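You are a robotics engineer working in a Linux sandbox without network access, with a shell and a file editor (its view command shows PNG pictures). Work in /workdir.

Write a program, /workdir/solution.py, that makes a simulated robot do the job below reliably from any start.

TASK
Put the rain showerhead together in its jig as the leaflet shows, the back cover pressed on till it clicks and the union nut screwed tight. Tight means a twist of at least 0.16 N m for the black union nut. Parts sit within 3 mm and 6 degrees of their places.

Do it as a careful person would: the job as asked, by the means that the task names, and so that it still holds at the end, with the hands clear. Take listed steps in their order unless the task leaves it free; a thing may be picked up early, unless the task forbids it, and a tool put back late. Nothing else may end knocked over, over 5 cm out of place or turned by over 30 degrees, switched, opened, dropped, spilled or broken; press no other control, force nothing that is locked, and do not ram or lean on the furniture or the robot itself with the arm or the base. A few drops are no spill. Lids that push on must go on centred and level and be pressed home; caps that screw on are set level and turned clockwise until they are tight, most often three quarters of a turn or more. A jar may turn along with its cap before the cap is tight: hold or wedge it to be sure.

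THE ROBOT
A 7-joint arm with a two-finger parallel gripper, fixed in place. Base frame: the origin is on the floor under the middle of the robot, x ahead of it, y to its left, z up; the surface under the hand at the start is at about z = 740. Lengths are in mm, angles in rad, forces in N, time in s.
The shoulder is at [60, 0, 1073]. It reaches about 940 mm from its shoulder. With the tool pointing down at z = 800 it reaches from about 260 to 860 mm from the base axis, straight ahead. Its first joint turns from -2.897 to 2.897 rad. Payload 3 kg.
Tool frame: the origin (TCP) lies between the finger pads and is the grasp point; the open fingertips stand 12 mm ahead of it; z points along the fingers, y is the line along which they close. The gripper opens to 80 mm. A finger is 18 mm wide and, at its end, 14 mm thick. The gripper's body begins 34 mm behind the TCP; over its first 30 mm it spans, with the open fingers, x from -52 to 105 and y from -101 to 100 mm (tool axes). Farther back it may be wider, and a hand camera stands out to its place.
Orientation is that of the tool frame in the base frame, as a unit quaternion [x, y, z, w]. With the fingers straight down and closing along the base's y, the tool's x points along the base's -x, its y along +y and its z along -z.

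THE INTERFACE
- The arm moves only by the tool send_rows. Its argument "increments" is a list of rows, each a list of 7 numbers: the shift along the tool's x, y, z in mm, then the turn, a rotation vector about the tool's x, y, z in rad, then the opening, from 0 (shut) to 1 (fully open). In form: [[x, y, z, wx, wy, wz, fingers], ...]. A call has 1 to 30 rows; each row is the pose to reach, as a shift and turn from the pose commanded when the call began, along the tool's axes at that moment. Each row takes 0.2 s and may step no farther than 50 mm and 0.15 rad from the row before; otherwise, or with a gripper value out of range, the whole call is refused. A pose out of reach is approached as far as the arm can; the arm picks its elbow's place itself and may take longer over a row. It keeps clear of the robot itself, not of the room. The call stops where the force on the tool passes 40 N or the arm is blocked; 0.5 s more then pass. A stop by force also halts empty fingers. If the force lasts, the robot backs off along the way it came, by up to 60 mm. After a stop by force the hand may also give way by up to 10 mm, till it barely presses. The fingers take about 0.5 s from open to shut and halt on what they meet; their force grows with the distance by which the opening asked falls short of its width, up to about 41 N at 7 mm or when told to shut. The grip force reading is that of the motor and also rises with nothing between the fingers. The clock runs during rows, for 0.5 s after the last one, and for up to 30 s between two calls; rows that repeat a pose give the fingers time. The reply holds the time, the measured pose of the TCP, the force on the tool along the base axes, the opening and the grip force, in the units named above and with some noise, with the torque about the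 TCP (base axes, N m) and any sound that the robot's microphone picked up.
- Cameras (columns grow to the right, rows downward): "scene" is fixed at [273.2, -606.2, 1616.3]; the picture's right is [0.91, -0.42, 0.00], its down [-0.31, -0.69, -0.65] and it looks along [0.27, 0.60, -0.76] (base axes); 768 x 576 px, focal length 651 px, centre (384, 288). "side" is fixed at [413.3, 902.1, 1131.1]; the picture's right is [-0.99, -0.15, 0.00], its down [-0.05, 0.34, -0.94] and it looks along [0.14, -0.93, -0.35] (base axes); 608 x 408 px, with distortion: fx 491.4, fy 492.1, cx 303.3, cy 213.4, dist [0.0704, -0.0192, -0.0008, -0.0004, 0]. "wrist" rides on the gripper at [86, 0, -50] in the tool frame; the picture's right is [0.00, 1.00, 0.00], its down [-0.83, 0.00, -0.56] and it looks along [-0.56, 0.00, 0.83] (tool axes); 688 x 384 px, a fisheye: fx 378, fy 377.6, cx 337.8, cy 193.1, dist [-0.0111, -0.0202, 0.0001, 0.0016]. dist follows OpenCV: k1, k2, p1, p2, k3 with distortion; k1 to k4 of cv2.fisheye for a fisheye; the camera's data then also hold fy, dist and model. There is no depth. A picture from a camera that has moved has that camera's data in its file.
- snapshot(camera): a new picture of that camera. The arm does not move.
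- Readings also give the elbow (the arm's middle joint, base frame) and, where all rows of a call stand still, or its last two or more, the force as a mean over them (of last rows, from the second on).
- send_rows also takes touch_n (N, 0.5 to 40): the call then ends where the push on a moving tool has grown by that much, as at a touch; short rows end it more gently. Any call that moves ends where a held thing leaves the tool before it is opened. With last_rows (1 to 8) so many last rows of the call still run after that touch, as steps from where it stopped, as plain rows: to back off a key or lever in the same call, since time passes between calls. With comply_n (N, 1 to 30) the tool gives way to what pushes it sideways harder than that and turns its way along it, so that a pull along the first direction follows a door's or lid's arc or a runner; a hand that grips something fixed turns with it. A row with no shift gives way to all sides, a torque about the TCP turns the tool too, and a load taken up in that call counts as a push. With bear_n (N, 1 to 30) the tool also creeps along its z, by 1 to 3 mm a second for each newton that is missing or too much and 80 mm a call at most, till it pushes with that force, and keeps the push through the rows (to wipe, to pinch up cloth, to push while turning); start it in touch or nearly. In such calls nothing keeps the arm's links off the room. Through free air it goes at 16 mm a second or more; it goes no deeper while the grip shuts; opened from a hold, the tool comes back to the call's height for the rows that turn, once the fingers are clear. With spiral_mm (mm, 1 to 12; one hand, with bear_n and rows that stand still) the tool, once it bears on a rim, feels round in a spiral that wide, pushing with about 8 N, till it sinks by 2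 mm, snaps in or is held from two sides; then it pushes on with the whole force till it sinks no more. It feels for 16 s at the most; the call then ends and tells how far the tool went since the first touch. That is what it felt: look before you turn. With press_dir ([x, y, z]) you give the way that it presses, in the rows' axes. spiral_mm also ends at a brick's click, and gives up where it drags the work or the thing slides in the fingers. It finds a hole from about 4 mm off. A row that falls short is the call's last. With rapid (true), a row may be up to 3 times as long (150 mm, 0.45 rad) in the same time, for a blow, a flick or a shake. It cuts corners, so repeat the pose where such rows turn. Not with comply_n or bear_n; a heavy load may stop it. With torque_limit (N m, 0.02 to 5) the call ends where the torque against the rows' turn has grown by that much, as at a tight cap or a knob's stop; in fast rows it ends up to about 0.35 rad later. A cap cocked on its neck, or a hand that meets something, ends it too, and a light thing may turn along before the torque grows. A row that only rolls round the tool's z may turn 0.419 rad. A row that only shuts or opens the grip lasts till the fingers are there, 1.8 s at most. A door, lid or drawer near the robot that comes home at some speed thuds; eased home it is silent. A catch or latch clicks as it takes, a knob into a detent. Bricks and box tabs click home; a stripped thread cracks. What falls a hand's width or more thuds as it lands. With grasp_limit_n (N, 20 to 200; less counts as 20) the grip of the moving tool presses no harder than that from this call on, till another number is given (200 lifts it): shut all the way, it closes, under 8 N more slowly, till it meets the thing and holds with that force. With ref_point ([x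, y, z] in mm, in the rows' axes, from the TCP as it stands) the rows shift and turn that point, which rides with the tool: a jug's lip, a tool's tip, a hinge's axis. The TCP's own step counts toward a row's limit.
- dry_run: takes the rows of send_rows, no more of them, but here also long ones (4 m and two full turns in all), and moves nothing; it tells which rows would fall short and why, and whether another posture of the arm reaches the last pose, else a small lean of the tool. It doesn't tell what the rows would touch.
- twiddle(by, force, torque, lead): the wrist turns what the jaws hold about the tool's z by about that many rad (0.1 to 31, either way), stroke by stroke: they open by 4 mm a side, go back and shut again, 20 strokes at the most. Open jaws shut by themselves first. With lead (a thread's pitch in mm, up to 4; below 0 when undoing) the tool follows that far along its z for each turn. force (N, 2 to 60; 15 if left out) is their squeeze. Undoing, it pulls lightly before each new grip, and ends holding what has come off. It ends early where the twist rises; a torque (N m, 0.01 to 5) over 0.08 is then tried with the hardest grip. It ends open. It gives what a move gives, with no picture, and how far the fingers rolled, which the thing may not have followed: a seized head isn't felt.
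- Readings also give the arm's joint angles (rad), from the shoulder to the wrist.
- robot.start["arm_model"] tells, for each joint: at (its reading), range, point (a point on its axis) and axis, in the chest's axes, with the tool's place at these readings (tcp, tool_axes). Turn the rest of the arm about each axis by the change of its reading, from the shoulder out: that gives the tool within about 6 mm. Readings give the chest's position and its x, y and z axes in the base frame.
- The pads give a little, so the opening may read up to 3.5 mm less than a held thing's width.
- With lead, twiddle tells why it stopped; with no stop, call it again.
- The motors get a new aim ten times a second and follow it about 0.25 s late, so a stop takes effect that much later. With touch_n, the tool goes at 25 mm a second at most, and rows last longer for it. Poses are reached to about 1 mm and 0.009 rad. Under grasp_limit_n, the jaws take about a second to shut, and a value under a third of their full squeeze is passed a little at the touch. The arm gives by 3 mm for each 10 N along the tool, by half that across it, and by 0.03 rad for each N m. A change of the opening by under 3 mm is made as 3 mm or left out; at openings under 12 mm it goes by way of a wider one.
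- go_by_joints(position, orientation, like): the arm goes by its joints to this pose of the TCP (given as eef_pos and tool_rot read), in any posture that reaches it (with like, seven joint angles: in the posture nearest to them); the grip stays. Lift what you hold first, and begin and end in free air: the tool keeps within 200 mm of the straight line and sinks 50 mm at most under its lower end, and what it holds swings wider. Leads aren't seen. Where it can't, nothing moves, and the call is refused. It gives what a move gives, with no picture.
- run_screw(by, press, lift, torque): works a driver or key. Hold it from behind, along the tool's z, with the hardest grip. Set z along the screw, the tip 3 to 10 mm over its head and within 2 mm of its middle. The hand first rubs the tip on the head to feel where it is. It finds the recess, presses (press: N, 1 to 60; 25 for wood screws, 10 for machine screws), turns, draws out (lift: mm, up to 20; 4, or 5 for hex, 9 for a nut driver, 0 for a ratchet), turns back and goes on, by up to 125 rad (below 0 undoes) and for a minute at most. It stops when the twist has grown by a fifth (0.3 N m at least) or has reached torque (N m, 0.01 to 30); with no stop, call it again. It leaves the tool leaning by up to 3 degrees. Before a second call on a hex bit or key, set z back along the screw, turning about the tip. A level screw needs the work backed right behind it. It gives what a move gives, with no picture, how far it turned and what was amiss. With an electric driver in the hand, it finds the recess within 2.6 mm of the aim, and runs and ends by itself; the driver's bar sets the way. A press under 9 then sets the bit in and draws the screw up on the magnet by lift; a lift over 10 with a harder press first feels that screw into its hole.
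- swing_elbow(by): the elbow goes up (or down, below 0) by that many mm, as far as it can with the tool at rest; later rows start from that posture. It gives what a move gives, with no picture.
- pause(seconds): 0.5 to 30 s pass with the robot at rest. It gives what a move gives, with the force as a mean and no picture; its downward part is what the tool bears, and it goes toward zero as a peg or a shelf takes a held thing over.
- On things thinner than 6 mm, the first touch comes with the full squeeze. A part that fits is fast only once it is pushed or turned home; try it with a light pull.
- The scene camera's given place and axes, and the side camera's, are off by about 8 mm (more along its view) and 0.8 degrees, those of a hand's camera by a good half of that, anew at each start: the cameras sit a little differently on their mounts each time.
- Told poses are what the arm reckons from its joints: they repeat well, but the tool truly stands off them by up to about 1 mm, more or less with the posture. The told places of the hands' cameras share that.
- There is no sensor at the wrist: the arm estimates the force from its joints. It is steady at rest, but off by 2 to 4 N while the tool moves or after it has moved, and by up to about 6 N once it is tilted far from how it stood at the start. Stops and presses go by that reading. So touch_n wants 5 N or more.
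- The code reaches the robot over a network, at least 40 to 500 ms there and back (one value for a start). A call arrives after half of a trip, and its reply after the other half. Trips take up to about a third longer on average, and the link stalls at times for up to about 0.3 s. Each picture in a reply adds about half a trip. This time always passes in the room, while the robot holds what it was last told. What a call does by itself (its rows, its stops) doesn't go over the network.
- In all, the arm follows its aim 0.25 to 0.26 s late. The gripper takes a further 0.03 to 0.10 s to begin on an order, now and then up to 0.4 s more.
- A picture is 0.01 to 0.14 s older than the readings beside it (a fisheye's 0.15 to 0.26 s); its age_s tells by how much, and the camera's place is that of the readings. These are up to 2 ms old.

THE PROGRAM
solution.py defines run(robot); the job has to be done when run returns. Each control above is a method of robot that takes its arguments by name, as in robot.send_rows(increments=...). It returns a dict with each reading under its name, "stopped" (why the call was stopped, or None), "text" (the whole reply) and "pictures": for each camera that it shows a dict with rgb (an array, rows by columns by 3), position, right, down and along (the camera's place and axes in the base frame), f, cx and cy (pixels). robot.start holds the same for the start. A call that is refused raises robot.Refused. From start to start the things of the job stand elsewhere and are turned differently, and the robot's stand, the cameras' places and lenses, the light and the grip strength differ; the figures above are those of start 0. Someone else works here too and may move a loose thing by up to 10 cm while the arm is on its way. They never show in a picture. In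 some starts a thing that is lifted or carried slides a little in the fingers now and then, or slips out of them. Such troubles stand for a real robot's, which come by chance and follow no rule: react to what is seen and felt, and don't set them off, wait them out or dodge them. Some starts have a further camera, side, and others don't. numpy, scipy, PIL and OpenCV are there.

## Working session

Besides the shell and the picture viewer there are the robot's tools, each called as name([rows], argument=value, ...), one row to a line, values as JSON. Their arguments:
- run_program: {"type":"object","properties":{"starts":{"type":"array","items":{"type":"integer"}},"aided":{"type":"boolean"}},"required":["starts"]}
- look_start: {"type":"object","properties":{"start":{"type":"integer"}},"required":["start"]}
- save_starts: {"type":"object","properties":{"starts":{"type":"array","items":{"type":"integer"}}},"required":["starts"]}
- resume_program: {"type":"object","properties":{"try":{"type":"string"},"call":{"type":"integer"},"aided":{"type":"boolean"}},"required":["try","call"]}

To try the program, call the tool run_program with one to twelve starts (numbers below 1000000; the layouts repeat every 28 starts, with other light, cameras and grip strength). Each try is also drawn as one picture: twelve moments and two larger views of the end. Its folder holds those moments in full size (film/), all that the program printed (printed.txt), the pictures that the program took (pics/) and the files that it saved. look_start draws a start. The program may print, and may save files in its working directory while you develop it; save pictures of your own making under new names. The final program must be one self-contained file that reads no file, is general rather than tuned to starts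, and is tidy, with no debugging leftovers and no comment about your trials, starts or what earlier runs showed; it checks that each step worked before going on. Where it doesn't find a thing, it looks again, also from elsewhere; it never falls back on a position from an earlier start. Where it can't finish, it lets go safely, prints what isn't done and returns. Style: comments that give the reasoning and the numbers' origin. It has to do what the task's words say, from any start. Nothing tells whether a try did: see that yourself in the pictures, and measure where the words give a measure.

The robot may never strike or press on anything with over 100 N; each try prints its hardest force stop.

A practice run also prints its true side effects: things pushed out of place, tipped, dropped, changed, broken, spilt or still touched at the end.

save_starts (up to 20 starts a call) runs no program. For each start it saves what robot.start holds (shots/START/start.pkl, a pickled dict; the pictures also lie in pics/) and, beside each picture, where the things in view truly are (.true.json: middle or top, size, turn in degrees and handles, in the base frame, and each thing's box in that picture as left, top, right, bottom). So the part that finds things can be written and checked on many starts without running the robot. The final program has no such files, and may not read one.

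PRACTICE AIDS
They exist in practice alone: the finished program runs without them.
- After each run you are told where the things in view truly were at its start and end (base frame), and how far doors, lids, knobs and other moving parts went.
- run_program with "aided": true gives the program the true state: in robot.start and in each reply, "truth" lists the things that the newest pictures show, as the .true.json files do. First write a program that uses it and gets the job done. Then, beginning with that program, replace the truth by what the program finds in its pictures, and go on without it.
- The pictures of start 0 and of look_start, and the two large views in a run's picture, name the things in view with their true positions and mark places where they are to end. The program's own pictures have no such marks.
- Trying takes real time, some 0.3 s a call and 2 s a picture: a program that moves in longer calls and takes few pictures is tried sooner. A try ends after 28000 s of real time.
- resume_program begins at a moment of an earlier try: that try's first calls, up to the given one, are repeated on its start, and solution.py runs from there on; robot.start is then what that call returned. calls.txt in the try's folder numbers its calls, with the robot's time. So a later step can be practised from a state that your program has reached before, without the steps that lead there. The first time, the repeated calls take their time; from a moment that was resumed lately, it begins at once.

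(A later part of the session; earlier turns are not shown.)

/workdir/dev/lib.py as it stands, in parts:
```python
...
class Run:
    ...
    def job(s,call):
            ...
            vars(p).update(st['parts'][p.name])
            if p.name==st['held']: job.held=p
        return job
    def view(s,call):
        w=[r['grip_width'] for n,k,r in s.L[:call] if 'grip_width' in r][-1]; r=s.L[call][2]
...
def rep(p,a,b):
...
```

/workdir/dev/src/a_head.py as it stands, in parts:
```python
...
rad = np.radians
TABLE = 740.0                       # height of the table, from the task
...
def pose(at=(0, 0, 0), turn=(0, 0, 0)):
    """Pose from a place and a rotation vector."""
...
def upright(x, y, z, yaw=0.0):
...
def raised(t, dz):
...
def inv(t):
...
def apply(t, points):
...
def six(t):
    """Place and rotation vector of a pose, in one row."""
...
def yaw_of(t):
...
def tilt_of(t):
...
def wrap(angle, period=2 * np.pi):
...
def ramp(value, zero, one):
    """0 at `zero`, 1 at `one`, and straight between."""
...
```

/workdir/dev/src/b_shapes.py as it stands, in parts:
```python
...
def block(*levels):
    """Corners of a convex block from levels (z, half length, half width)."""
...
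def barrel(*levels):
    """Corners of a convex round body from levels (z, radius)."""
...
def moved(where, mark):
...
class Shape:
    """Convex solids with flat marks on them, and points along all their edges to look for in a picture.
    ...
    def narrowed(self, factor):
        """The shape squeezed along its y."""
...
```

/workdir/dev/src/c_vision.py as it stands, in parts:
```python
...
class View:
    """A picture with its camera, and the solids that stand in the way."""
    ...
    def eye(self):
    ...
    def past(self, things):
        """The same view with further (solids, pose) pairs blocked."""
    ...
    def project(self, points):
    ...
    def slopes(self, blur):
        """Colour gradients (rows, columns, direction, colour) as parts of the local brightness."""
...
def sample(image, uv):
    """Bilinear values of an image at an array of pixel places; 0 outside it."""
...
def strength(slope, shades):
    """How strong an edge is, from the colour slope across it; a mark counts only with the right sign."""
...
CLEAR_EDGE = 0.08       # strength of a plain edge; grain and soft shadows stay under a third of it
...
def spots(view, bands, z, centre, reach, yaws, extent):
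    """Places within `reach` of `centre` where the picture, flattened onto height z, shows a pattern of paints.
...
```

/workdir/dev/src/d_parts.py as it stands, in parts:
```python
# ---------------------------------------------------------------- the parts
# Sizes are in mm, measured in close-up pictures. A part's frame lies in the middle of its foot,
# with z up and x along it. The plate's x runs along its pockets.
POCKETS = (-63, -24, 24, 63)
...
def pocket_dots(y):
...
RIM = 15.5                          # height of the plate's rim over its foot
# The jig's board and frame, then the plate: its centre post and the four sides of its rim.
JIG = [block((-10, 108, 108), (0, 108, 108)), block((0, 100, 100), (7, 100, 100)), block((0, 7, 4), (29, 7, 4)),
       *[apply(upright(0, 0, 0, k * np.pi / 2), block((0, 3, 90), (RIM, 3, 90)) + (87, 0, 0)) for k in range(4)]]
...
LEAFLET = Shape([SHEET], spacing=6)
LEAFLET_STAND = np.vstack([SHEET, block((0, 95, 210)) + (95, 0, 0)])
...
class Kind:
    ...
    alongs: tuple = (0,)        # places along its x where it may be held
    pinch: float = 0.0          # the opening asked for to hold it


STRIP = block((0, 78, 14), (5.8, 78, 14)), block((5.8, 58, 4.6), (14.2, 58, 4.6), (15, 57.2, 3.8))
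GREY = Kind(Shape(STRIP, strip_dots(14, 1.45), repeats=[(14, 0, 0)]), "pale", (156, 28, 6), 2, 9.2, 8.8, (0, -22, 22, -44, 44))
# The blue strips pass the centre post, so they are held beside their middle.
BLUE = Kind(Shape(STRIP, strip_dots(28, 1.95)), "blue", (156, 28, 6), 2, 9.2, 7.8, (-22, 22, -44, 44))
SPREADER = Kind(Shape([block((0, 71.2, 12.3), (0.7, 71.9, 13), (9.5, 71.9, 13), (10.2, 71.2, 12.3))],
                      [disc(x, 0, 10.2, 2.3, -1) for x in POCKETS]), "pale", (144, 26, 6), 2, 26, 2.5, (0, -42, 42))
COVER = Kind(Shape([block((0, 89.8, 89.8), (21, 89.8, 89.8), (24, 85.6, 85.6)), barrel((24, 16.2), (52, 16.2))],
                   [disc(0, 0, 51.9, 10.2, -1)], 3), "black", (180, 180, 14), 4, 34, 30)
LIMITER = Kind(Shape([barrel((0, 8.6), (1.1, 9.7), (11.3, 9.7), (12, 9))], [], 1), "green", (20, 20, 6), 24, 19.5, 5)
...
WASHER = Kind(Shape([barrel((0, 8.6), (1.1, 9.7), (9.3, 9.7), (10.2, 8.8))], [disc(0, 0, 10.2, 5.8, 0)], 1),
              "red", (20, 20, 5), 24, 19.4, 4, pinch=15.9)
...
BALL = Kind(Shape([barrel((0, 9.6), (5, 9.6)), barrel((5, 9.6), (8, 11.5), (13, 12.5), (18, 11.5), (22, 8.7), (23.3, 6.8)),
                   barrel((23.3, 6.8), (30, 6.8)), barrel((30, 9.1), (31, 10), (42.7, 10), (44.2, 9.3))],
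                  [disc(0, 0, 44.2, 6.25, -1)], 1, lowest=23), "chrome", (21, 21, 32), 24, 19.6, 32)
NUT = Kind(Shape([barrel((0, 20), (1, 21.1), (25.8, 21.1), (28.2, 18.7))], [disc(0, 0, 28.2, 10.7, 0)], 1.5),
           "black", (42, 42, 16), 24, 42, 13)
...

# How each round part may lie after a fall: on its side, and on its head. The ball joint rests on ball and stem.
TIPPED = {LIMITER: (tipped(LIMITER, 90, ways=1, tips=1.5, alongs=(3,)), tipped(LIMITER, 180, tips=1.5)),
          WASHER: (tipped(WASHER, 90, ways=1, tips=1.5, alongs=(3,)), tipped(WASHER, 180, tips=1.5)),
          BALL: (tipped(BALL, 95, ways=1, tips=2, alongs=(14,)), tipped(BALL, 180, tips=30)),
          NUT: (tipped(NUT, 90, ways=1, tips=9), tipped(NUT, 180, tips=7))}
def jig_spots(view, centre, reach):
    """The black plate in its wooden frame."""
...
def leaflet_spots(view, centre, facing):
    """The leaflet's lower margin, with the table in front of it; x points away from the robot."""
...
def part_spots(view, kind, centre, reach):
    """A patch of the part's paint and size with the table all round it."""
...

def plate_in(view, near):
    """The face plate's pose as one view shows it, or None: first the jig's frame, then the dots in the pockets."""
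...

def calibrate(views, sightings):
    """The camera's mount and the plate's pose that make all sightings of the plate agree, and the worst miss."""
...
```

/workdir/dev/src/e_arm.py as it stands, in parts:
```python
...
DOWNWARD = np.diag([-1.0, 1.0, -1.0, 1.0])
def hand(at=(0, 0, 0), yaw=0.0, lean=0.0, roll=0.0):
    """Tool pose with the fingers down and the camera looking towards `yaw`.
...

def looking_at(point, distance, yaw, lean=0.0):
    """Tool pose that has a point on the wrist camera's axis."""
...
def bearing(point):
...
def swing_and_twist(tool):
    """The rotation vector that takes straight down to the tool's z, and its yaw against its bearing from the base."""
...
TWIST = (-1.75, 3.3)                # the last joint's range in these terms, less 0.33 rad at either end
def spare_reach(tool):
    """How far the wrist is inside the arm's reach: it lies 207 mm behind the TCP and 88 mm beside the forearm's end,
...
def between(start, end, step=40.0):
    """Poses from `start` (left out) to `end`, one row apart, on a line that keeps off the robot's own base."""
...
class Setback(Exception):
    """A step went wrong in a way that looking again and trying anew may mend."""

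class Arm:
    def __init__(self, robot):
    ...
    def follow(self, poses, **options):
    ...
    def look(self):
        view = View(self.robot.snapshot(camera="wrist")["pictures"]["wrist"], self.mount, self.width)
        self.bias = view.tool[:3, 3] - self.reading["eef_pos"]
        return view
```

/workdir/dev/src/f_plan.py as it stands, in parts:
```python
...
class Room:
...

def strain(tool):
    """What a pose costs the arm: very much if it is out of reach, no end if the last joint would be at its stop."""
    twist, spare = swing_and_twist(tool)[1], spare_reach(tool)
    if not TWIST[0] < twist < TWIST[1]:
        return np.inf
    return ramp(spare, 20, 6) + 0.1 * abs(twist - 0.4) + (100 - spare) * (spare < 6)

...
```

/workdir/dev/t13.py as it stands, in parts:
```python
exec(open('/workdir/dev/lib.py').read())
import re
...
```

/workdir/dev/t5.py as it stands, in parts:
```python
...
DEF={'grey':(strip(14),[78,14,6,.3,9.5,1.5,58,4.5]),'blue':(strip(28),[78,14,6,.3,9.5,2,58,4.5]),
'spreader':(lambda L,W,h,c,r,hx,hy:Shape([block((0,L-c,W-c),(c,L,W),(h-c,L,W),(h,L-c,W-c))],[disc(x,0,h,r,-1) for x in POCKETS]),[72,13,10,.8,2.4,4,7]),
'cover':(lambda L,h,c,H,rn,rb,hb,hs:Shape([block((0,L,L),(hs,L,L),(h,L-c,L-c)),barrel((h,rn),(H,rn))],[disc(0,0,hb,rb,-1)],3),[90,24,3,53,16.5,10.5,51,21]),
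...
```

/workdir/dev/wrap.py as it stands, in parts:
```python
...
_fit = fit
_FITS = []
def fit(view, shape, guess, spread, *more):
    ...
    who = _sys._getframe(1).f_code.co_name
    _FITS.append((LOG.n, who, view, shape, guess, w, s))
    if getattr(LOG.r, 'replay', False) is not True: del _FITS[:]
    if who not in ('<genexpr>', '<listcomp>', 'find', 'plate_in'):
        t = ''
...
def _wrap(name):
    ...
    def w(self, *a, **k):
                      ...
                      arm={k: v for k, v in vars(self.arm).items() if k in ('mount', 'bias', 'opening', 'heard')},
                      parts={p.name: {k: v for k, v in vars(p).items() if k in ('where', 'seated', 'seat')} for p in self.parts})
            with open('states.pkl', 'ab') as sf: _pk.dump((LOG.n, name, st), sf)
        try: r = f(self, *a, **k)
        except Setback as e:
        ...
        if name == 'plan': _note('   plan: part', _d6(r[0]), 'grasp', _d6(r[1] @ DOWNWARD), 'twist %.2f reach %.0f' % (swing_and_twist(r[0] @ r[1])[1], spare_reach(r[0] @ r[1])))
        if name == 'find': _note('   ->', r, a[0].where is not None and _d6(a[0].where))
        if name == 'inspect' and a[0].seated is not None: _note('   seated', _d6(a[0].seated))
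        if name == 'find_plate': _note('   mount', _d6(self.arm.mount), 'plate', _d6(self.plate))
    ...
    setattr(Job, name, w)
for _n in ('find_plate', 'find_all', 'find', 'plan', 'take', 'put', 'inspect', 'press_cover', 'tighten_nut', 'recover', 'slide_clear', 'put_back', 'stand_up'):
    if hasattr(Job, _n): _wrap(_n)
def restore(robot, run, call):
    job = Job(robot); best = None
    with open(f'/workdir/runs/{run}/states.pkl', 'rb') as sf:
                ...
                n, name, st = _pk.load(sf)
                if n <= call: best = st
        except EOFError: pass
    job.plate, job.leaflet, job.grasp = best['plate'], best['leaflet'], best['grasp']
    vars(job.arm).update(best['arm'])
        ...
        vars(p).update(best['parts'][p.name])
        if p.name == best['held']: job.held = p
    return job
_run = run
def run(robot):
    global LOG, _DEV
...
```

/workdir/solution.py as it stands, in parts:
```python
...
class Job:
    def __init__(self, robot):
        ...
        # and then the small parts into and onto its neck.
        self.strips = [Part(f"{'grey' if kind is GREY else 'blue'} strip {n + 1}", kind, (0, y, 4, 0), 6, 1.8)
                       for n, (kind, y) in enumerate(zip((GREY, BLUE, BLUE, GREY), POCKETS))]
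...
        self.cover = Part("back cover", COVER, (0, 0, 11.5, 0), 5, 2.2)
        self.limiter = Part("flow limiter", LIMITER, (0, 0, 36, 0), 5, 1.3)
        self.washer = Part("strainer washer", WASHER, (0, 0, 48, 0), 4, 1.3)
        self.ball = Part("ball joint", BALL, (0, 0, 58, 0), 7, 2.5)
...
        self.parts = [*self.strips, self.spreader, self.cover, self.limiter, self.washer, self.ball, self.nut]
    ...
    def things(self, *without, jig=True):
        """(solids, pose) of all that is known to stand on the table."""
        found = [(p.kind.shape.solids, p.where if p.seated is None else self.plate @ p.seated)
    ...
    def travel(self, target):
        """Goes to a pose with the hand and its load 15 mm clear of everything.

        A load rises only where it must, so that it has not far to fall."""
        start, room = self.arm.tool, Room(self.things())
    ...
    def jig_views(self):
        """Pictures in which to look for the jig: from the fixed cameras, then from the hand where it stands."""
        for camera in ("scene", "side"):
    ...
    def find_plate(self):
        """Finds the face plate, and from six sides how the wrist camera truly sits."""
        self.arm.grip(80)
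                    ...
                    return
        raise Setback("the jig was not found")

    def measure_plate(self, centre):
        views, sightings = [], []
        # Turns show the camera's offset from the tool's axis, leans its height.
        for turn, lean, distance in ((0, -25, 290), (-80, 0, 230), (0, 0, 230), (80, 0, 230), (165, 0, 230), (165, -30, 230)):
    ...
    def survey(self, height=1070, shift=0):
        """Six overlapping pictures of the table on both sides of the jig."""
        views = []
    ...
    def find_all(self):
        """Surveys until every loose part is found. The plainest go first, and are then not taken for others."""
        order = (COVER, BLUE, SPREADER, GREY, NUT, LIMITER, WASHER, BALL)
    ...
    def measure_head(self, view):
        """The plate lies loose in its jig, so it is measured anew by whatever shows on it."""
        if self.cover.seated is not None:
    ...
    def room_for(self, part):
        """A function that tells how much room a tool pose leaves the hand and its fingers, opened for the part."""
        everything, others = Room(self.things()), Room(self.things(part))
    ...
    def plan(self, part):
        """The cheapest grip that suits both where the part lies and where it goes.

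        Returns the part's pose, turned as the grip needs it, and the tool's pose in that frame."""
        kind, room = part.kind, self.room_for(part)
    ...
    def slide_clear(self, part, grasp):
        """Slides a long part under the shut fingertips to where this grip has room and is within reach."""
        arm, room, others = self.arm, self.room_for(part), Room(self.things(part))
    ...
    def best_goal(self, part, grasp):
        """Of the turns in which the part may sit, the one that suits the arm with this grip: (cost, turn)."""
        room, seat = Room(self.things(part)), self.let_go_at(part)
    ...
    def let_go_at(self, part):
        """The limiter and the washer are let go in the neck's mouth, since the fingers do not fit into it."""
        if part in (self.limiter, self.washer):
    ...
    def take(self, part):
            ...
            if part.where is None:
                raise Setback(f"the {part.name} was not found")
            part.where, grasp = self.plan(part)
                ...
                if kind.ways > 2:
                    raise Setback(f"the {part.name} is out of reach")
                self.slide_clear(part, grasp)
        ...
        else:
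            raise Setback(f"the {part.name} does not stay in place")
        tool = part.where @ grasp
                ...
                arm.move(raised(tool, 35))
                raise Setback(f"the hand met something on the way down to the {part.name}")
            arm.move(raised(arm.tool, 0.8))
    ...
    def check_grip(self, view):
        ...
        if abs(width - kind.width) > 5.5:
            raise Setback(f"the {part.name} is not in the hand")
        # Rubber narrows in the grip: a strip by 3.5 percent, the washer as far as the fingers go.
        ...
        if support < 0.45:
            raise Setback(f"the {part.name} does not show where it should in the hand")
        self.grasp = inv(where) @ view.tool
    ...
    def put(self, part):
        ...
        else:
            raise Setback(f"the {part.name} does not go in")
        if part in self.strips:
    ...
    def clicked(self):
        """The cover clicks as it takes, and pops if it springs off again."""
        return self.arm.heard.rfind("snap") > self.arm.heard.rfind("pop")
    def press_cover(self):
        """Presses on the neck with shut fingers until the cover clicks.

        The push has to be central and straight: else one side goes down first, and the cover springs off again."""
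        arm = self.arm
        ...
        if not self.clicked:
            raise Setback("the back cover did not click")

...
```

View /workdir/dev/o.png

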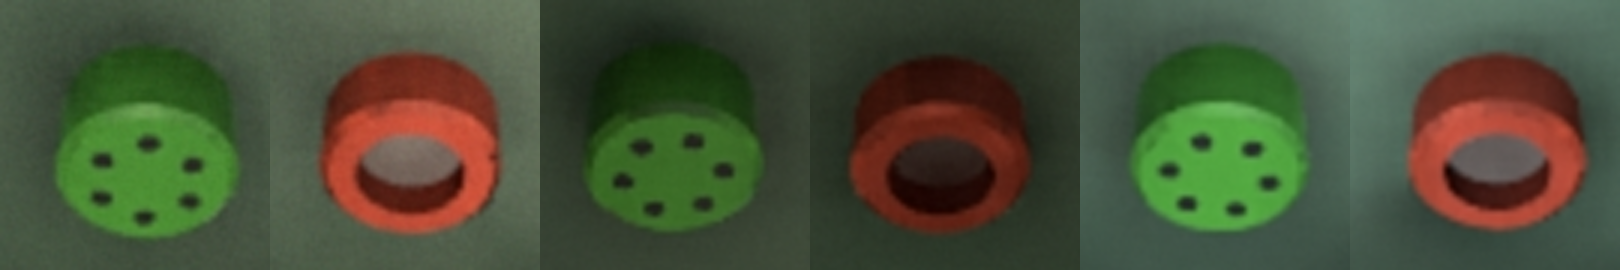

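```bash
cd /workdir/dev; cat > src/g_job.py <<'E'


# ---------------------------------------------------------------- what stands where

@dataclass(eq=False)
class Part:
    name: str
    proper: Kind
    seat: tuple                     # x, y, z and yaw of its place in the plate's frame
    aim: float                      # it may first meet something this far over where it is let go
    slack: float                    # if it stops less than this far over that height, it has gone in
    kind: Kind = None               # the proper kind, or a tipped one after a fall
    where: np.ndarray = None        # None while it is lost
    trail: tuple = ()               # poses near which it was lost
    seated: np.ndarray = None       # its measured pose in the plate's frame, once it is in

    def __post_init__(self):
        self.kind = self.proper

    def lose(self, *trail):
        self.where = self.seated = None
        self.trail = [upright(*t[:2, 3], TABLE, yaw_of(t)) for t in trail]


COVER_TOP, NECK_TOP = 35.0, 64.0    # over the plate's foot, with the cover on
SURVEYS = ((1070, 0), (1000, 14), (1000, -14))      # height, and degrees to the side


class Bench:
    """Knows what stands on the table, moves the hand clear of it, and looks for what is missing."""

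    def __init__(self, robot):
        self.robot, self.arm = robot, Arm(robot)
        self.plate = self.leaflet = None
        self.held = self.grasp = None       # the part in the hand, and the tool's pose in its frame
        self.places = []                    # where parts lay at first: there is table for certain
        # The leaflet's order: grey, blue, blue, grey side by side, the spreader across them, the cover,
        # and then the small parts into and onto its neck.
        self.strips = [Part(f"{'grey' if kind is GREY else 'blue'} strip {n + 1}", kind, (0, y, 4, 0), 6, 2.2)
                       for n, (kind, y) in enumerate(zip((GREY, BLUE, BLUE, GREY), POCKETS))]
        self.spreader = Part("spreader", SPREADER, (0, 0, 19, np.pi / 2), 10, 2.5)
        self.cover = Part("back cover", COVER, (0, 0, 11.5, 0), 5, 2.2)
        self.limiter = Part("flow limiter", LIMITER, (0, 0, 36, 0), 5, 1.3)
        self.washer = Part("strainer washer", WASHER, (0, 0, 48, 0), 4, 1.3)
        self.ball = Part("ball joint", BALL, (0, 0, 58, 0), 7, 2)
        self.nut = Part("union nut", NUT, (0, 0, 61, 0), 17, 2.5)
        self.parts = [*self.strips, self.spreader, self.cover, self.limiter, self.washer, self.ball, self.nut]

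    def things(self, *without, jig=True):
        """(solids, pose) of all that is known to stand on the table."""
        found = [(p.kind.shape.solids, p.where if p.seated is None else self.plate @ p.seated)
                 for p in self.parts if p.where is not None and p is not self.held and p not in without]
        if self.leaflet is not None:
            found.append(([LEAFLET_STAND], self.leaflet))
        return found + [(JIG, self.plate)] * (jig and self.plate is not None)

    def load(self):
        """Points on the hand and on what it holds, in the tool frame."""
        points = [BODY, finger_points(self.arm.opening)]
        if self.held:
            shape = self.held.kind.shape
            points.append(apply(inv(self.grasp), np.vstack([*shape.solids, shape.points[::4]])))
        return np.vstack(points)

    def travel(self, target):
        """Goes to a pose with the hand and its load 15 mm clear of everything.

        A load rises only where it must, so that it has not far to fall."""
        start, room, points = self.arm.tool, Room(self.things()), self.load()
        path, heights = [start, *between(start, target, 15)], []
        z = start[2, 3] if self.held else max(start[2, 3], target[2, 3])
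        for p in path:
            swept = apply(raised(p, -p[2, 3]), points)
            while z < 1050 and min(room.clearance(swept + (0, 0, z)), swept[:, 2].min() + z - TABLE) < 15:
                z += 5
            heights.append(z)
        # The arm lags, so each height is reached two steps early.
        heights = np.r_[heights[2:], z, z] if self.held else np.full(len(path), z)
        corners = [0, *(1 + np.flatnonzero(np.diff(heights, 2))), len(path) - 1]
        self.arm.move(*(raised(path[i], heights[i] - path[i][2, 3]) for i in corners), target, step=25 if self.held else 40)

    def look_from(self, tool):
        self.travel(tool)
        return self.arm.look()

    def look_at(self, point, distance, lean, yaw=None):
        """Looks at a point from whichever side suits the arm; with a `yaw`, along that line if it can."""
        room, ahead = Room(self.things()), bearing(point)

        def cost(tool):
            aside = 0 if yaw is None else abs(wrap(yaw_of(tool @ DOWNWARD) - yaw, np.pi))
            return strain(tool) + 3 * crowding(room.clearance(apply(tool, BODY)) - 10) + aside
        self.arm.opening = 80
        return self.look_from(min((looking_at(point, distance, ahead + rad(turn), rad(lean + more))
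                                   for more in (0, 15) for turn in range(-90, 181, 30)), key=cost))

    # ------------------------------------------------------------ the first look round

    def jig_views(self):
        """Pictures in which to look for the jig: from the fixed cameras, then from the hand where it stands."""
        for camera in ("scene", "side"):
            if camera in self.robot.start["pictures"]:
                yield View(self.robot.snapshot(camera=camera)["pictures"][camera])
        here = self.arm.tool[:3, 3]
        for turn in (0, -60, 60):
            self.arm.move(hand((*here[:2], 1080), bearing(here) + rad(turn)))
            yield self.arm.look()

    def find_plate(self):
        """Finds the face plate, and from six sides how the wrist camera truly sits."""
        self.arm.grip(80)
        for view in self.jig_views():
            for score, jig in jig_spots(view, (250, 0), 700)[:1]:
                if score > 0.3 and self.measure_plate(jig[:3, 3] + (0, 0, 14)):
                    return
        raise Setback("the jig was not found")

    def measure_plate(self, centre):
        views, sightings = [], []
        # Turns show the camera's offset from the tool's axis, leans its height.
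        for turn, lean, distance in ((0, -25, 290), (-80, 0, 230), (0, 0, 230), (80, 0, 230), (165, 0, 230), (165, -30, 230)):
            self.arm.move(looking_at(centre, distance, bearing(centre) + rad(turn), rad(lean)))
            view = self.arm.look()
            sighting = plate_in(view, centre)
            if sighting is not None:
                views.append(view)
                sightings.append(sighting)
                centre = sightings[0][:3, 3]
        if len(views) < 4:
            return False
        mount, plate, miss = calibrate(views, sightings)
        if miss > 2.5:
            return False
        self.arm.mount, self.plate = mount, upright(*plate[:3, 3], yaw_of(plate))
        return True

    def survey(self, height, shift):
        """Six overlapping pictures of the table on both sides of the jig."""
        views = []
        self.arm.opening = 80
        for radius, turn, lean in ((640, 0, -5), (640, 32, -5), (420, 45, -15), (420, 0, -15), (420, -45, -15), (640, -32, -5)):
            b = bearing(self.plate[:2, 3]) + rad(turn + shift)
            views.append(self.look_from(hand((radius * np.cos(b), radius * np.sin(b), height), b, rad(lean))))
        self.arm.unwind()
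        return views

    def find_leaflet(self, views):
        behind = 1.3 * self.plate[:2, 3]
        found = [(score, view, where) for view in views for score, where in leaflet_spots(view, behind, bearing(behind))[:1]]
        found.sort(key=lambda f: -f[0])
        fits = [fit(view, LEAFLET, where, (4, 20, 1, 0, 0.5, 1.5), *[v for v in views if v is not view])
                for score, view, where in found[:3] if score > 0.5]
        if fits:
            self.leaflet = max(fits, key=lambda f: f[1])[0]

    def table_spots(self, kind, views):
        """(score, view, pose) of the places on the free table that look like a kind of part, the best first."""
        views = [view.past(self.things()) for view in views]
        return sorted(((score, view, where) for view in views for score, where in
                       part_spots(view, kind, apply(view.told, (0, 0, view.eye[2] - TABLE)), 400)[:4]), key=lambda f: -f[0])

    def find(self, part, views):
        """Looks for a part that stands on the table as it should."""
        kind, best = part.kind, 0.35
        for score, view, guess in self.table_spots(kind, views)[:14]:
            if score < best:
                break
            spread = (3, 3, 0.5, 0, 0, 2 * (kind.ways <= 4))
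            where, support = fit(view, kind.shape, guess, spread)
            # From afar a grey strip's holes are too small to see, so it is told by not being the spreader.
            if kind is GREY and fit(view, SPREADER.shape, guess, spread)[1] > 0.7:
                continue
            score *= (1 + support) / 2 if kind is GREY else support
            if score > best and (kind is not SPREADER or support > 0.7):
                where = where if support > 0.6 else guess
                best, part.where = score, upright(*where[:2, 3], TABLE, yaw_of(where))

    def find_all(self):
        """Surveys until every loose part is found. The plainest go first, and are then not taken for others."""
        order = (COVER, BLUE, SPREADER, GREY, NUT, LIMITER, WASHER, BALL)
        for height, shift in SURVEYS:
            missing = sorted((p for p in self.parts if p.where is None), key=lambda p: order.index(p.proper))
            if missing or self.leaflet is None:
                views = self.survey(height, shift)
                if self.leaflet is None:
                    self.find_leaflet(views)
                for part in missing:
                    self.find(part, views)
        self.places = [p.where[:2, 3] for p in self.parts if p.where is not None]

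    # ------------------------------------------------------------ a part that has fallen or been moved

    def track_down(self, part):
        """Finds a lost part, however it lies: first round where it was lost, then all over the table."""
        if part.trail and self.look_round(part, part.trail[-1]):
            return
        for height, shift in SURVEYS:
            if any(self.look_round(part, clue) for clue in self.clues(part, self.survey(height, shift))):
                return
        raise Stuck(f"the {part.name} was not found")

    def look_round(self, part, where):
        view = self.look_at(where[:3, 3], 320, STRAIGHT_DOWN)
        return any(self.examine(part, clue) for clue in self.clues(part, [view]))

    def clues(self, part, views):
        """The three likeliest places of a lost part. Large ones fall near their trail; small ones may be on the cover."""
        kind = part.proper
        found = [(score, where) for score, _, where in self.table_spots(kind, views)]
        for view in views:
            if kind not in TIPPED:
                clear = view.past(self.things())
                found += [fit(clear, kind.shape, raised(where, 15), (6, 6, 4, 0, 0, 5))[::-1] for where in part.trail]
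            elif self.cover.seated is not None:
                found += cover_spots(view, kind, self.plate)
        taken = [p.where for p in self.parts if p.where is not None and p.seated is None or p.seated is not None and p in self.strips]
        clues = []
        for score, where in sorted(found, key=lambda f: -f[0]):
            if score > 0.25 and not any(coincide(where, other, kind) for other in clues + taken):
                clues.append(where)
        return clues[:3]

    def examine(self, part, clue):
        """Looks at a place from above and from the side, and fits the part to it in every way that it may lie."""
        proper, (x, y, z), yaw = part.proper, clue[:3, 3], yaw_of(clue)
        views = [self.look_at((x, y, z + 10), 200, lean, yaw + np.pi / 2).past(self.things()) for lean in (STRAIGHT_DOWN, 5)]
        if proper in TIPPED:
            side, head = TIPPED[proper]
            tries = [(kind, upright(x, y, z), (5, 5, 2, 0, 0, 0)) for kind in (proper, head)]
            tries += [(side, upright(x, y, z, rad(turn)), (6, 6, 2, 0, 0, 8)) for turn in range(0, 360, 24)]
        else:
            tries = [(proper, upright(x, y, TABLE, yaw), (4, 4, 1, 1, 0.3, 3))]
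            tries += [(proper, upright(x, y, TABLE + up, yaw) @ pose(turn=(rad(roll), 0, 0)), (4, 4, 4, 7, 5, 3))
                      for up in (6, 15, 24, 33) for roll in ((0,) if proper is COVER else (0, -20, 20))]
        fits = [(*fit(views[0], kind.shape, guess, spread, views[1]), kind) for kind, guess, spread in tries]
        where, support, kind = max(fits, key=lambda f: f[1] + 0.04 * (f is fits[0]))
        if support < 0.55:
            return False
        if kind.ways > 4 and proper in (LIMITER, WASHER):       # the washer is alike on both faces
            kind = TIPPED[proper][1] if proper is LIMITER and not shows_dots(views[0], where) else proper
        part.kind, part.where = kind, where
        return True

    def follow_up(self, part, view):
        """Measures a loose part anew in a close picture; says whether it is there."""
        kind = part.kind
        where, support = fit(view.past(self.things(part)), kind.shape, part.where, (3, 3, 0.4, 0, 0, 2 * (kind.ways <= 4)))
        if support > (0.6 if kind is part.proper else 0.4):
            part.where = where
            return True
        part.lose(part.where)
        return False

    def measure_head(self, view):
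        """The plate lies loose in its jig, so it is measured anew by whatever shows on it."""
        if self.cover.seated is not None:
            shape, offset, others = COVER.shape, self.cover.seated, self.things(*self.parts[:8], jig=False)
        else:
            marks = [m for s in self.strips for m in (
                pocket_dots(s.seat[1]) if s.seated is None else [moved(s.seated, m) for m in s.kind.shape.marks])]
            shape, offset, others = Shape(marks=marks), np.eye(4), self.things(*self.strips, jig=False)
        if self.held:
            others = others + [(self.held.kind.shape.solids, view.tool @ inv(self.grasp))]
        where, support = fit(view.past(others), shape, self.plate @ offset, (0.8, 0.8, 0.1, 0.03, 0.03, 0.4))
        if support > 0.5:
            plate = where @ inv(offset)
            self.plate = upright(*plate[:2, 3], self.plate[2, 3], yaw_of(plate))


# ---------------------------------------------------------------- the job

PITCH = 2.0                 # of the nut's thread
NUT_TOP = 81.0              # over the plate's foot, once it is tight
# The lean of the grip that stands a tipped part up; any more, and the back of the hand would meet the table.
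TIPPING = -47


class Job(Bench):

    # ------------------------------------------------------------ choosing a grip

    def room_for(self, part):
        """A function that tells how much room a tool pose leaves the hand and its fingers, opened for the part."""
        everything, others = Room(self.things()), Room(self.things(part))
        fingers = finger_points(part.kind.opening)

        def room(tool):
            body = apply(tool, BODY)
            return min(everything.clearance(body), body[:, 2].min() - TABLE, others.clearance(apply(tool, fingers)))
        return room

    def plan(self, part):
        """The cheapest grip that suits both where the part lies and where it goes.

        Returns the part's pose, turned as the grip needs it, and the tool's pose in that frame."""
        kind, room = part.kind, self.room_for(part)
        options = grips(kind)
        if kind is not part.proper:
            options.insert(0, (-3, tipping_grip(kind)))
        best = np.inf, None, None
        for cost, grasp in options:
            if cost >= best[0]:
                break
            if kind is part.proper:
                cost += self.best_goal(part, grasp)[0]
            for where in alike(kind, part.where):
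                tool = where @ grasp
                if cost + strain(tool) < best[0]:
                    best = min(best, (cost + strain(tool) + crowding(room(tool)), where, grasp), key=lambda b: b[0])
        return best[1:]

    def best_goal(self, part, grasp):
        """Of the turns in which the part may sit, the one that suits the arm with this grip: (cost, turn)."""
        room, seat = Room(self.things(part)), self.let_go_at(part)
        options = sorted(((strain(goal @ grasp), goal) for goal in alike(part.kind, seat)), key=lambda o: o[0])[:4]
        cost, goal = min(((cost + crowding(room.clearance(apply(goal @ grasp, BODY))), goal) for cost, goal in options),
                         key=lambda o: o[0])
        return cost, inv(seat) @ goal

    def let_go_at(self, part):
        """The limiter and the washer are let go in the neck's mouth, since the fingers do not fit into it."""
        if part in (self.limiter, self.washer):
            return self.plate @ upright(0, 0, NECK_TOP + 0.7 - part.kind.tips)
        return self.plate @ upright(*part.seat)

    # ------------------------------------------------------------ taking a part

    def slide_clear(self, part, grasp):
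        """Slides a long part under the shut fingertips to where this grip has room and is within reach."""
        arm, room, others = self.arm, self.room_for(part), Room(self.things(part))
        outline, tool = apply(part.where, part.kind.shape.points), part.where @ grasp
        ways = [pose(apply(part.where @ upright(0, 0, 0, a), (d, 0, 0)) - part.where[:3, 3])
                for d in (12, 24, 40) for a in rad(np.arange(0, 360, 30))]
        way = max(ways, key=lambda w: min(room(w @ tool), spare_reach(w @ tool) - 8, others.clearance(apply(w, outline)) + 3, 10))
        top = (*part.where[:2, 3], outline[:, 2].max() + 12)
        tools = [hand(top, yaw_of(part.where) + k * np.pi / 2, rad(lean)) for lean in (0, 15, -15, 30, -30) for k in range(4)]
        tool = min(tools, key=lambda t: strain(t) + strain(way @ t) + tilt_of(t @ DOWNWARD)
                   + crowding(min(others.clearance(apply(p, BODY)) for p in (t, way @ t))))
        arm.opening = 0
        self.travel(raised(tool, 12))
        arm.lower(18)
        tool = raised(arm.tool, -1.5)       # about 4 N
        arm.follow([tool, *between(tool, way @ tool, 3)])
        arm.move(raised(arm.tool, 40))
        part.where = way @ part.where

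    def close_in(self, part, grasp):
        """One look from well above the part and one from close by; says whether it lies as the grip was planned."""
        self.arm.opening = part.kind.opening
        for height in (95, 35):
            before = part.where
            if not self.follow_up(part, self.look_from(raised(before @ grasp, height))):
                return False
            change = six(inv(before) @ part.where)
            if np.linalg.norm(change[:3]) > 8 or abs(change[5]) > rad(8):
                return False
        return True

    def approach(self, part):
        """Brings the open hand over a part, wherever it is by now; returns the tool pose that grips it."""
        for attempt in range(7):
            if part.where is None:
                self.track_down(part)
            part.where, grasp = self.plan(part)
            slides = part.kind.ways == 2 and part.where[2, 3] < TABLE + 3 and attempt < 5
            if spare_reach(part.where @ grasp) < 6:
                if not slides:
                    raise Stuck(f"the {part.name} is out of reach")
                self.slide_clear(part, grasp)
            elif self.close_in(part, grasp):
                if not slides or self.room_for(part)(part.where @ grasp) > 2:
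                    return part.where @ grasp
                self.slide_clear(part, grasp)
        raise Setback(f"the {part.name} does not stay in place")

    def take(self, part):
        arm, tool = self.arm, self.approach(part)
        arm.settle(raised(tool, 14), 0.6)
        if arm.lower(arm.tool[2, 3] - tool[2, 3]):
            if arm.tool[2, 3] > tool[2, 3] + 2.5:
                part.lose(part.where)
                raise Setback(f"the hand met something on the way down to the {part.name}")
            arm.move(raised(arm.tool, 0.8))
        arm.grip(part.kind.pinch)
        self.held, self.grasp = part, squared(inv(part.where) @ arm.tool, part.kind)
        if not self.holding:
            raise Setback(f"the {part.name} is not in the hand")

    @property
    def holding(self):
        return abs(self.arm.width - self.held.kind.width) < (2.5 if self.held.kind.pinch else 5.5) + 2 * bool(self.held.kind.pinch)

    def check_grip(self, view):
        """Measures how the part sits in the hand; it may have slid."""
        part, kind = self.held, self.held.kind
        shape = kind.shape
        # Rubber narrows in the grip: a strip by 3.5 percent, the washer as far as the fingers go.
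        if kind in (GREY, BLUE, WASHER):
            shape = shape.narrowed((self.arm.width + 0.25) / kind.width if kind is WASHER else 0.965)
        spread = np.array((0.5, 0.3, 0.3, 0.3, 0.7, 0) if kind.ways > 4 else (1.5, 1.5 if kind is COVER else 0.5, 0.5, 2, 1, 1))
        guess = view.tool @ inv(self.grasp)
        where, support = fit(view, shape, guess, spread)
        if support < 0.7:
            slid = fit(view, shape, guess, spread + (3, 0, 3, 3 * (kind.ways == 2), 5, 0))
            if slid[1] > support + 0.12:
                where, support = slid
        if support < 0.45 or not self.holding:
            raise Setback(f"the {part.name} does not show where it should in the hand")
        self.grasp = inv(where) @ view.tool

    def set_down(self, part):
        """Puts the part on a free place of the table; one that is in the tipping grip is turned top up on the way.

        The part's x points across the line from the base, where the wrist leans freely both ways."""
        arm, room, points = self.arm, Room(self.things()), self.load()
        lean = tilt_of(self.grasp @ DOWNWARD)
        options = []
        for place in self.places:
            flat = upright(*place, TABLE, bearing(place) + np.pi / 2)
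            for angle in (92, 87, 82, 77, 72) if part.kind is not part.proper and lean > rad(42) else (0,):
                tool = flat @ pose(turn=(0, -rad(angle), 0)) @ self.grasp
                tool = raised(tool, TABLE - apply(tool, points)[:, 2].min())
                near = np.vstack([apply(tool, points), apply(flat @ tipping_grip(part.kind), BODY)])
                options.append((strain(tool) + crowding(room.clearance(near) - 15) - angle / 30
                                + 3 * crowding(apply(tool, BODY)[:, 2].min() - TABLE + 7), tool))
        tool = min(options, key=lambda o: o[0])[1]
        self.travel(raised(tool, 16))
        arm.lower(19)
        self.let_go(10)
        part.lose(tool @ inv(self.grasp))

    def let_go(self, wider):
        arm, part = self.arm, self.held
        arm.grip(part.kind.width + wider)
        part.where, self.held = arm.tool @ inv(self.grasp), None
        arm.move(raised(arm.tool, 8), raised(arm.tool, 60))

    # ------------------------------------------------------------ putting it in

    def put(self, part):
        arm = self.arm
        turn = self.best_goal(part, self.grasp)[1]
        for attempt in range(3):
            tool = raised(self.let_go_at(part) @ turn @ self.grasp, 54 if part is self.nut else 28)
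            if attempt:
                arm.move(raised(arm.tool, tool[2, 3] - arm.tool[2, 3]))
            else:
                self.travel(tool)
            view = arm.look()
            self.check_grip(view)
            if part is not self.cover:      # the cover hides the plate
                self.measure_head(view)
            tool = self.let_go_at(part) @ turn @ self.grasp
            if part is self.nut:            # its eye has to pass over the stem, which may lean
                tool = pose((*(apply(self.plate @ self.ball.seated, (0, 0, 44)) - self.plate[:3, 3])[:2], 0)) @ tool
            if arm.sink_to(tool, part.aim, part.slack):
                break
        else:
            raise Setback(f"the {part.name} does not go in")
        if part.kind is GREY:
            # An opening finger would strike the plate's rim, so the tips first rise over it.
            tips = apply(arm.tool, block((12.5, 9, 16)))[:, 2].min()
            arm.settle(raised(arm.tool, max(0, self.plate[2, 3] + RIM + 1.2 - tips)), 1)
        self.let_go(3.5 if part in self.strips else 8)

    def inspect(self, part, near):
        """Looks whether the part sits in its place, turned about as `near`."""
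        seat = min(alike(part.proper, self.plate @ upright(*part.seat)), key=lambda w: abs(wrap(yaw_of(w) - yaw_of(near))))
        offset = inv(self.plate) @ seat
        yaw = swing_and_twist(self.arm.tool)[1] + bearing(seat[:2, 3])
        inside = part in (self.limiter, self.washer)
        point = apply(self.plate, (0, 0, part.seat[2] + 10))
        view = self.look_from(looking_at(point, 150 if inside else 190, yaw, rad(-30) * inside))
        self.measure_head(view.past([(part.proper.shape.solids, seat)]))
        where, support = fit(view, part.proper.shape, self.plate @ offset, (1, 1, 0.5, 1, 1, part.proper.ways <= 4))
        found = inv(self.plate) @ where
        miss = six(inv(offset) @ found)
        if support < (0.3 if part is self.nut else 0.5) or np.linalg.norm(miss[:3]) > 2.5:
            return False
        part.kind, part.where = part.proper, where
        part.seated = found if part is self.ball else upright(*found[:2, 3], part.seat[2], yaw_of(found))
        return True

    def install(self, part):
        if part.where is None and part.trail:
            # What slipped right over its place may have fallen into it.
            last, seat = part.trail[-1], self.plate @ upright(*part.seat)
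            if np.hypot(*(last - seat)[:2, 3]) < 12 and self.inspect(part, last):
                return
        self.take(part)
        # A part on its head takes two quarter turns, and each may take a move to a better place first.
        for _ in range(6):
            if part.kind is not part.proper:
                self.set_down(part)
                self.take(part)
        if part.kind is not part.proper:
            raise Setback(f"the {part.name} does not stand up")
        self.put(part)
        if not self.inspect(part, part.where):
            part.lose(part.where)
            raise Setback(f"the {part.name} does not sit in its place")

    @property
    def clicked(self):
        """The cover clicks as it takes, and pops if it springs off again."""
        return self.arm.heard.rfind("snap") > self.arm.heard.rfind("pop")

    def press_cover(self):
        """Presses on the neck with shut fingers until the cover clicks.

        The push has to be central and straight: else one side goes down first, and the cover springs off again."""
        arm = self.arm
        top = apply(self.plate @ self.cover.seated, (0, 0, 54 if self.ball.seated is None else 92))
        tool = hand(top + (0, 0, 12), bearing(top))
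        arm.opening = 0
        self.travel(raised(tool, 12))
        arm.settle(raised(tool, 5), 0.6)
        arm.lower(9)
        arm.press(lambda: self.clicked)
        arm.move(raised(arm.tool, 30))
        if not self.clicked:
            raise Setback("the back cover did not click")

    def nut_height(self):
        """Feels, with a finger on either side of the stem, how far the nut stands over its tight height."""
        arm = self.arm
        top = apply(self.plate, (0, 0, NUT_TOP + 12.6))
        tool = hand(top, swing_and_twist(arm.tool)[1] + bearing(top))
        arm.move(raised(tool, 14))
        arm.grip(27)
        arm.lower(17)
        height = arm.tool[2, 3] - top[2]
        arm.move(raised(tool, 14))
        return height

    def tighten_nut(self):
        """Turns the nut clockwise, in strokes as long as the last joint allows, till it is down and resists."""
        arm = self.arm
        angles = np.arange(0.1, TWIST[1] - TWIST[0], 0.1)
        axis = apply(self.plate, (0, 0, NUT_TOP + 20))
        arm.opening = 54
        self.travel(hand(axis + (0, 0, 20), bearing(axis) + TWIST[1]))
        height = self.nut.seat[2] + 28 - NUT_TOP
        for _ in range(10):
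            tool = hand(apply(self.plate, (0, 0, NUT_TOP + max(height, 0) - 7)), bearing(axis) + TWIST[1])
            arm.grip(54)
            arm.move(raised(tool, arm.tool[2, 3] - tool[2, 3]))
            arm.settle(tool)
            arm.grip(0)
            if abs(arm.width - NUT.width) > 4:
                raise Setback("the union nut is not in the hand")
            # Twice the twist that is asked for, since the reading is off by up to 0.15 N m.
            free = arm.follow([tool @ pose((0, 0, PITCH * a / (2 * np.pi)), (0, 0, a)) for a in angles], torque_limit=0.35)
            height -= PITCH * (TWIST[1] - swing_and_twist(arm.tool)[1]) / (2 * np.pi)
            arm.grip(54)
            if not free:
                height = self.nut_height()
                if height < 2:
                    return
        raise Setback("the union nut does not get tight")

    # ------------------------------------------------------------ the whole

    def recover(self):
        """After a setback: notes where a part fell or puts it down, and takes the hand clear."""
        arm, part = self.arm, self.held
        if part and not self.holding:
            # It is missed up to a second after it fell, so the last 150 mm of its way count.
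            self.held = None
            part.lose(*(tool @ inv(self.grasp) for tool in between(part.where @ self.grasp, arm.tool, 10)[-15:]))
        if not self.held:
            arm.grip(max(arm.opening, arm.width + 6))
        arm.follow(between(arm.tool, raised(arm.tool, 20 if self.held else 50)))
        if self.held:
            self.set_down(part)

    def attempt(self, step, *parts):
        for _ in range(6):
            try:
                if self.setback:
                    self.recover()
                self.setback = None
                return step(*parts)
            except Setback as setback:
                self.setback = setback
                print(f"Trying again: {setback}.")
        raise Stuck(self.setback)

    def run(self):
        self.setback = None
        if self.plate is None:
            self.find_plate()
            self.find_all()
        self.strips.sort(key=lambda s: 0 if s.where is None else -np.hypot(*s.where[:2, 3]))
        for part in [*self.strips, *self.parts[4:]]:
            if part.seated is None:
                self.attempt(self.install, part)
            if self.cover.seated is not None and not self.clicked:
                self.attempt(self.press_cover)
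        self.attempt(self.tighten_nut)
        self.arm.move(raised(self.arm.tool, 70))


def run(robot):
    Job(robot).run()
E
cat > /tmp/e.py <<'E'
exec(open('/workdir/dev/lib.py').read())
rep('d_parts.py','''to hold it

''','''to hold it

    @property
    def opening(self):
        return self.width + (9 if self.ways == 2 else 13)

''')
rep('d_parts.py','def plate_in(','''def cover_spots(view, kind, plate):
    """Places on the back cover, beside its neck, where something breaks its smooth top."""
    top, (_, width, height) = raised(plate, COVER_TOP), kind.patch
    view = view.past([([barrel((0, 19), (31, 19))], top)])
    inside = np.zeros_like(view.free)
    cv2.fillConvexPoly(inside, cv2.convexHull(np.int32(view.project(apply(top, block((0, 81, 81)))))), 1)
    edges = ramp(strength(np.linalg.norm(view.slopes(1.2), axis=2), 0), CLEAR_EDGE / 4, CLEAR_EDGE)
    view.paints = {"edge": cv2.dilate(edges * inside * view.free, np.ones((5, 5)))}
    found = spots(view, lambda x, y: [("edge", np.hypot(x, y) < width / 2 + 3)], top[2, 3] + 8, plate[:2, 3], 120, [0], width)
    return [(score, raised(where, top[2, 3] - TABLE)) for score, where in found]


def shows_dots(view, where):
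    """Whether the limiter's upper face has the six dark dots, which lie on a ring of 5.6 mm radius."""
    ring = sample(view.rgb[..., 1], view.project(apply(where, barrel((12, 5.6))))[None])
    return ring.min() < 0.7 * ring.max()


def plate_in(''')
rep('d_parts.py',"# The jig's board and frame","COVER_TOP, NECK_TOP = 35.0, 64.0    # likewise, with the cover on\n# The jig's board and frame")
rep('g_job.py','COVER_TOP, NECK_TOP = 35.0, 64.0    # over the plate\'s foot, with the cover on\n','')
rep('g_job.py','''# The lean of the grip that stands a tipped part up; any more, and the back of the hand would meet the table.
TIPPING = -47
''','')
rep('g_job.py','''        return abs(self.arm.width - self.held.kind.width) < (2.5 if self.held.kind.pinch else 5.5) + 2 * bool(self.held.kind.pinch)''',
'''        kind = self.held.kind
        return max(kind.width - 5.5, kind.pinch + 0.5) < self.arm.width < kind.width + 6''')
rep('f_plan.py','def strain(','''def tipping_grip(kind):
    """The grip that stands a tipped part up. With more lean, the back of the hand would meet the table."""
    return grip_at(kind, kind.alongs[0] + 7, lean=-47)


def squared(grasp, kind):
    """The grip once the fingers have centred the part between them and turned it square to their pads."""
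    across = grasp[:3, 1] * (1, 1, 0) if kind.ways > 2 else np.array([0, np.sign(grasp[1, 1]), 0])
    across = across / np.linalg.norm(across)
    tips = apply(grasp, (0, 0, 9))
    grasp = pose(tips, np.cross(grasp[:3, 1], across)) @ pose(-tips) @ grasp
    return pose(-across * (grasp[:3, 3] @ across)) @ grasp


def strain(''')
rep('f_plan.py','''    twist, spare = swing_and_twist(tool)[1], spare_reach(tool)
    if not TWIST[0] < twist < TWIST[1]:''','''    twist, spare = swing_and_twist(tool)[1], spare_reach(tool)
    # A steep lean uses up some of that joint's range, and one with the fingers outward stretches the wrist straight.
    low, high = (-0.8, 2.1) if tilt_of(tool @ DOWNWARD) > rad(42) else TWIST
    if not low < twist < high:''')
open('/workdir/dev/src/f_plan.py','a').write('''

def coincide(one, other, kind):
    """Whether two poses are the same place for a kind of part."""
    return np.hypot(*(one - other)[:2, 3]) < 14 and (kind.ways > 4 or abs(wrap(yaw_of(one) - yaw_of(other), np.pi)) < 0.2)
''')
rep('e_arm.py','class Arm:','''class Stuck(Exception):
    """The job cannot go on."""


class Arm:''')
rep('e_arm.py','def looking_at(','''STRAIGHT_DOWN = -34                 # the lean, in degrees, at which the wrist camera looks straight down


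def looking_at(''')
rep('e_arm.py','''        view = View(self.robot.snapshot(camera="wrist")["pictures"]["wrist"], self.mount, self.width)
''','''        reply = self.robot.snapshot(camera="wrist")
        self.heard += str(reply.get("heard", ""))
        view = View(reply["pictures"]["wrist"], self.mount, self.width)
''')
s=open('/workdir/dev/wrap.py').read()
s=s.replace("'slide_clear', 'put_back', 'stand_up'","'slide_clear', 'set_down', 'track_down', 'examine', 'clues', 'nut_height'")
s=s.replace("('where', 'seated', 'seat')} for p in self.parts})","('where', 'seated', 'seat', 'trail')} for p in self.parts}, places=self.places,\n                      kinds={p.name: 0 if p.kind is p.proper else 1 + TIPPED[p.proper].index(p.kind) for p in self.parts})")
s=s.replace("        if name == 'find': _note('   ->', r, a[0].where is not None and _d6(a[0].where))\n","""        if name == 'examine':
            p = a[0]; b = [u for u in LOG.truth if p.name.split()[0] in u['name']]
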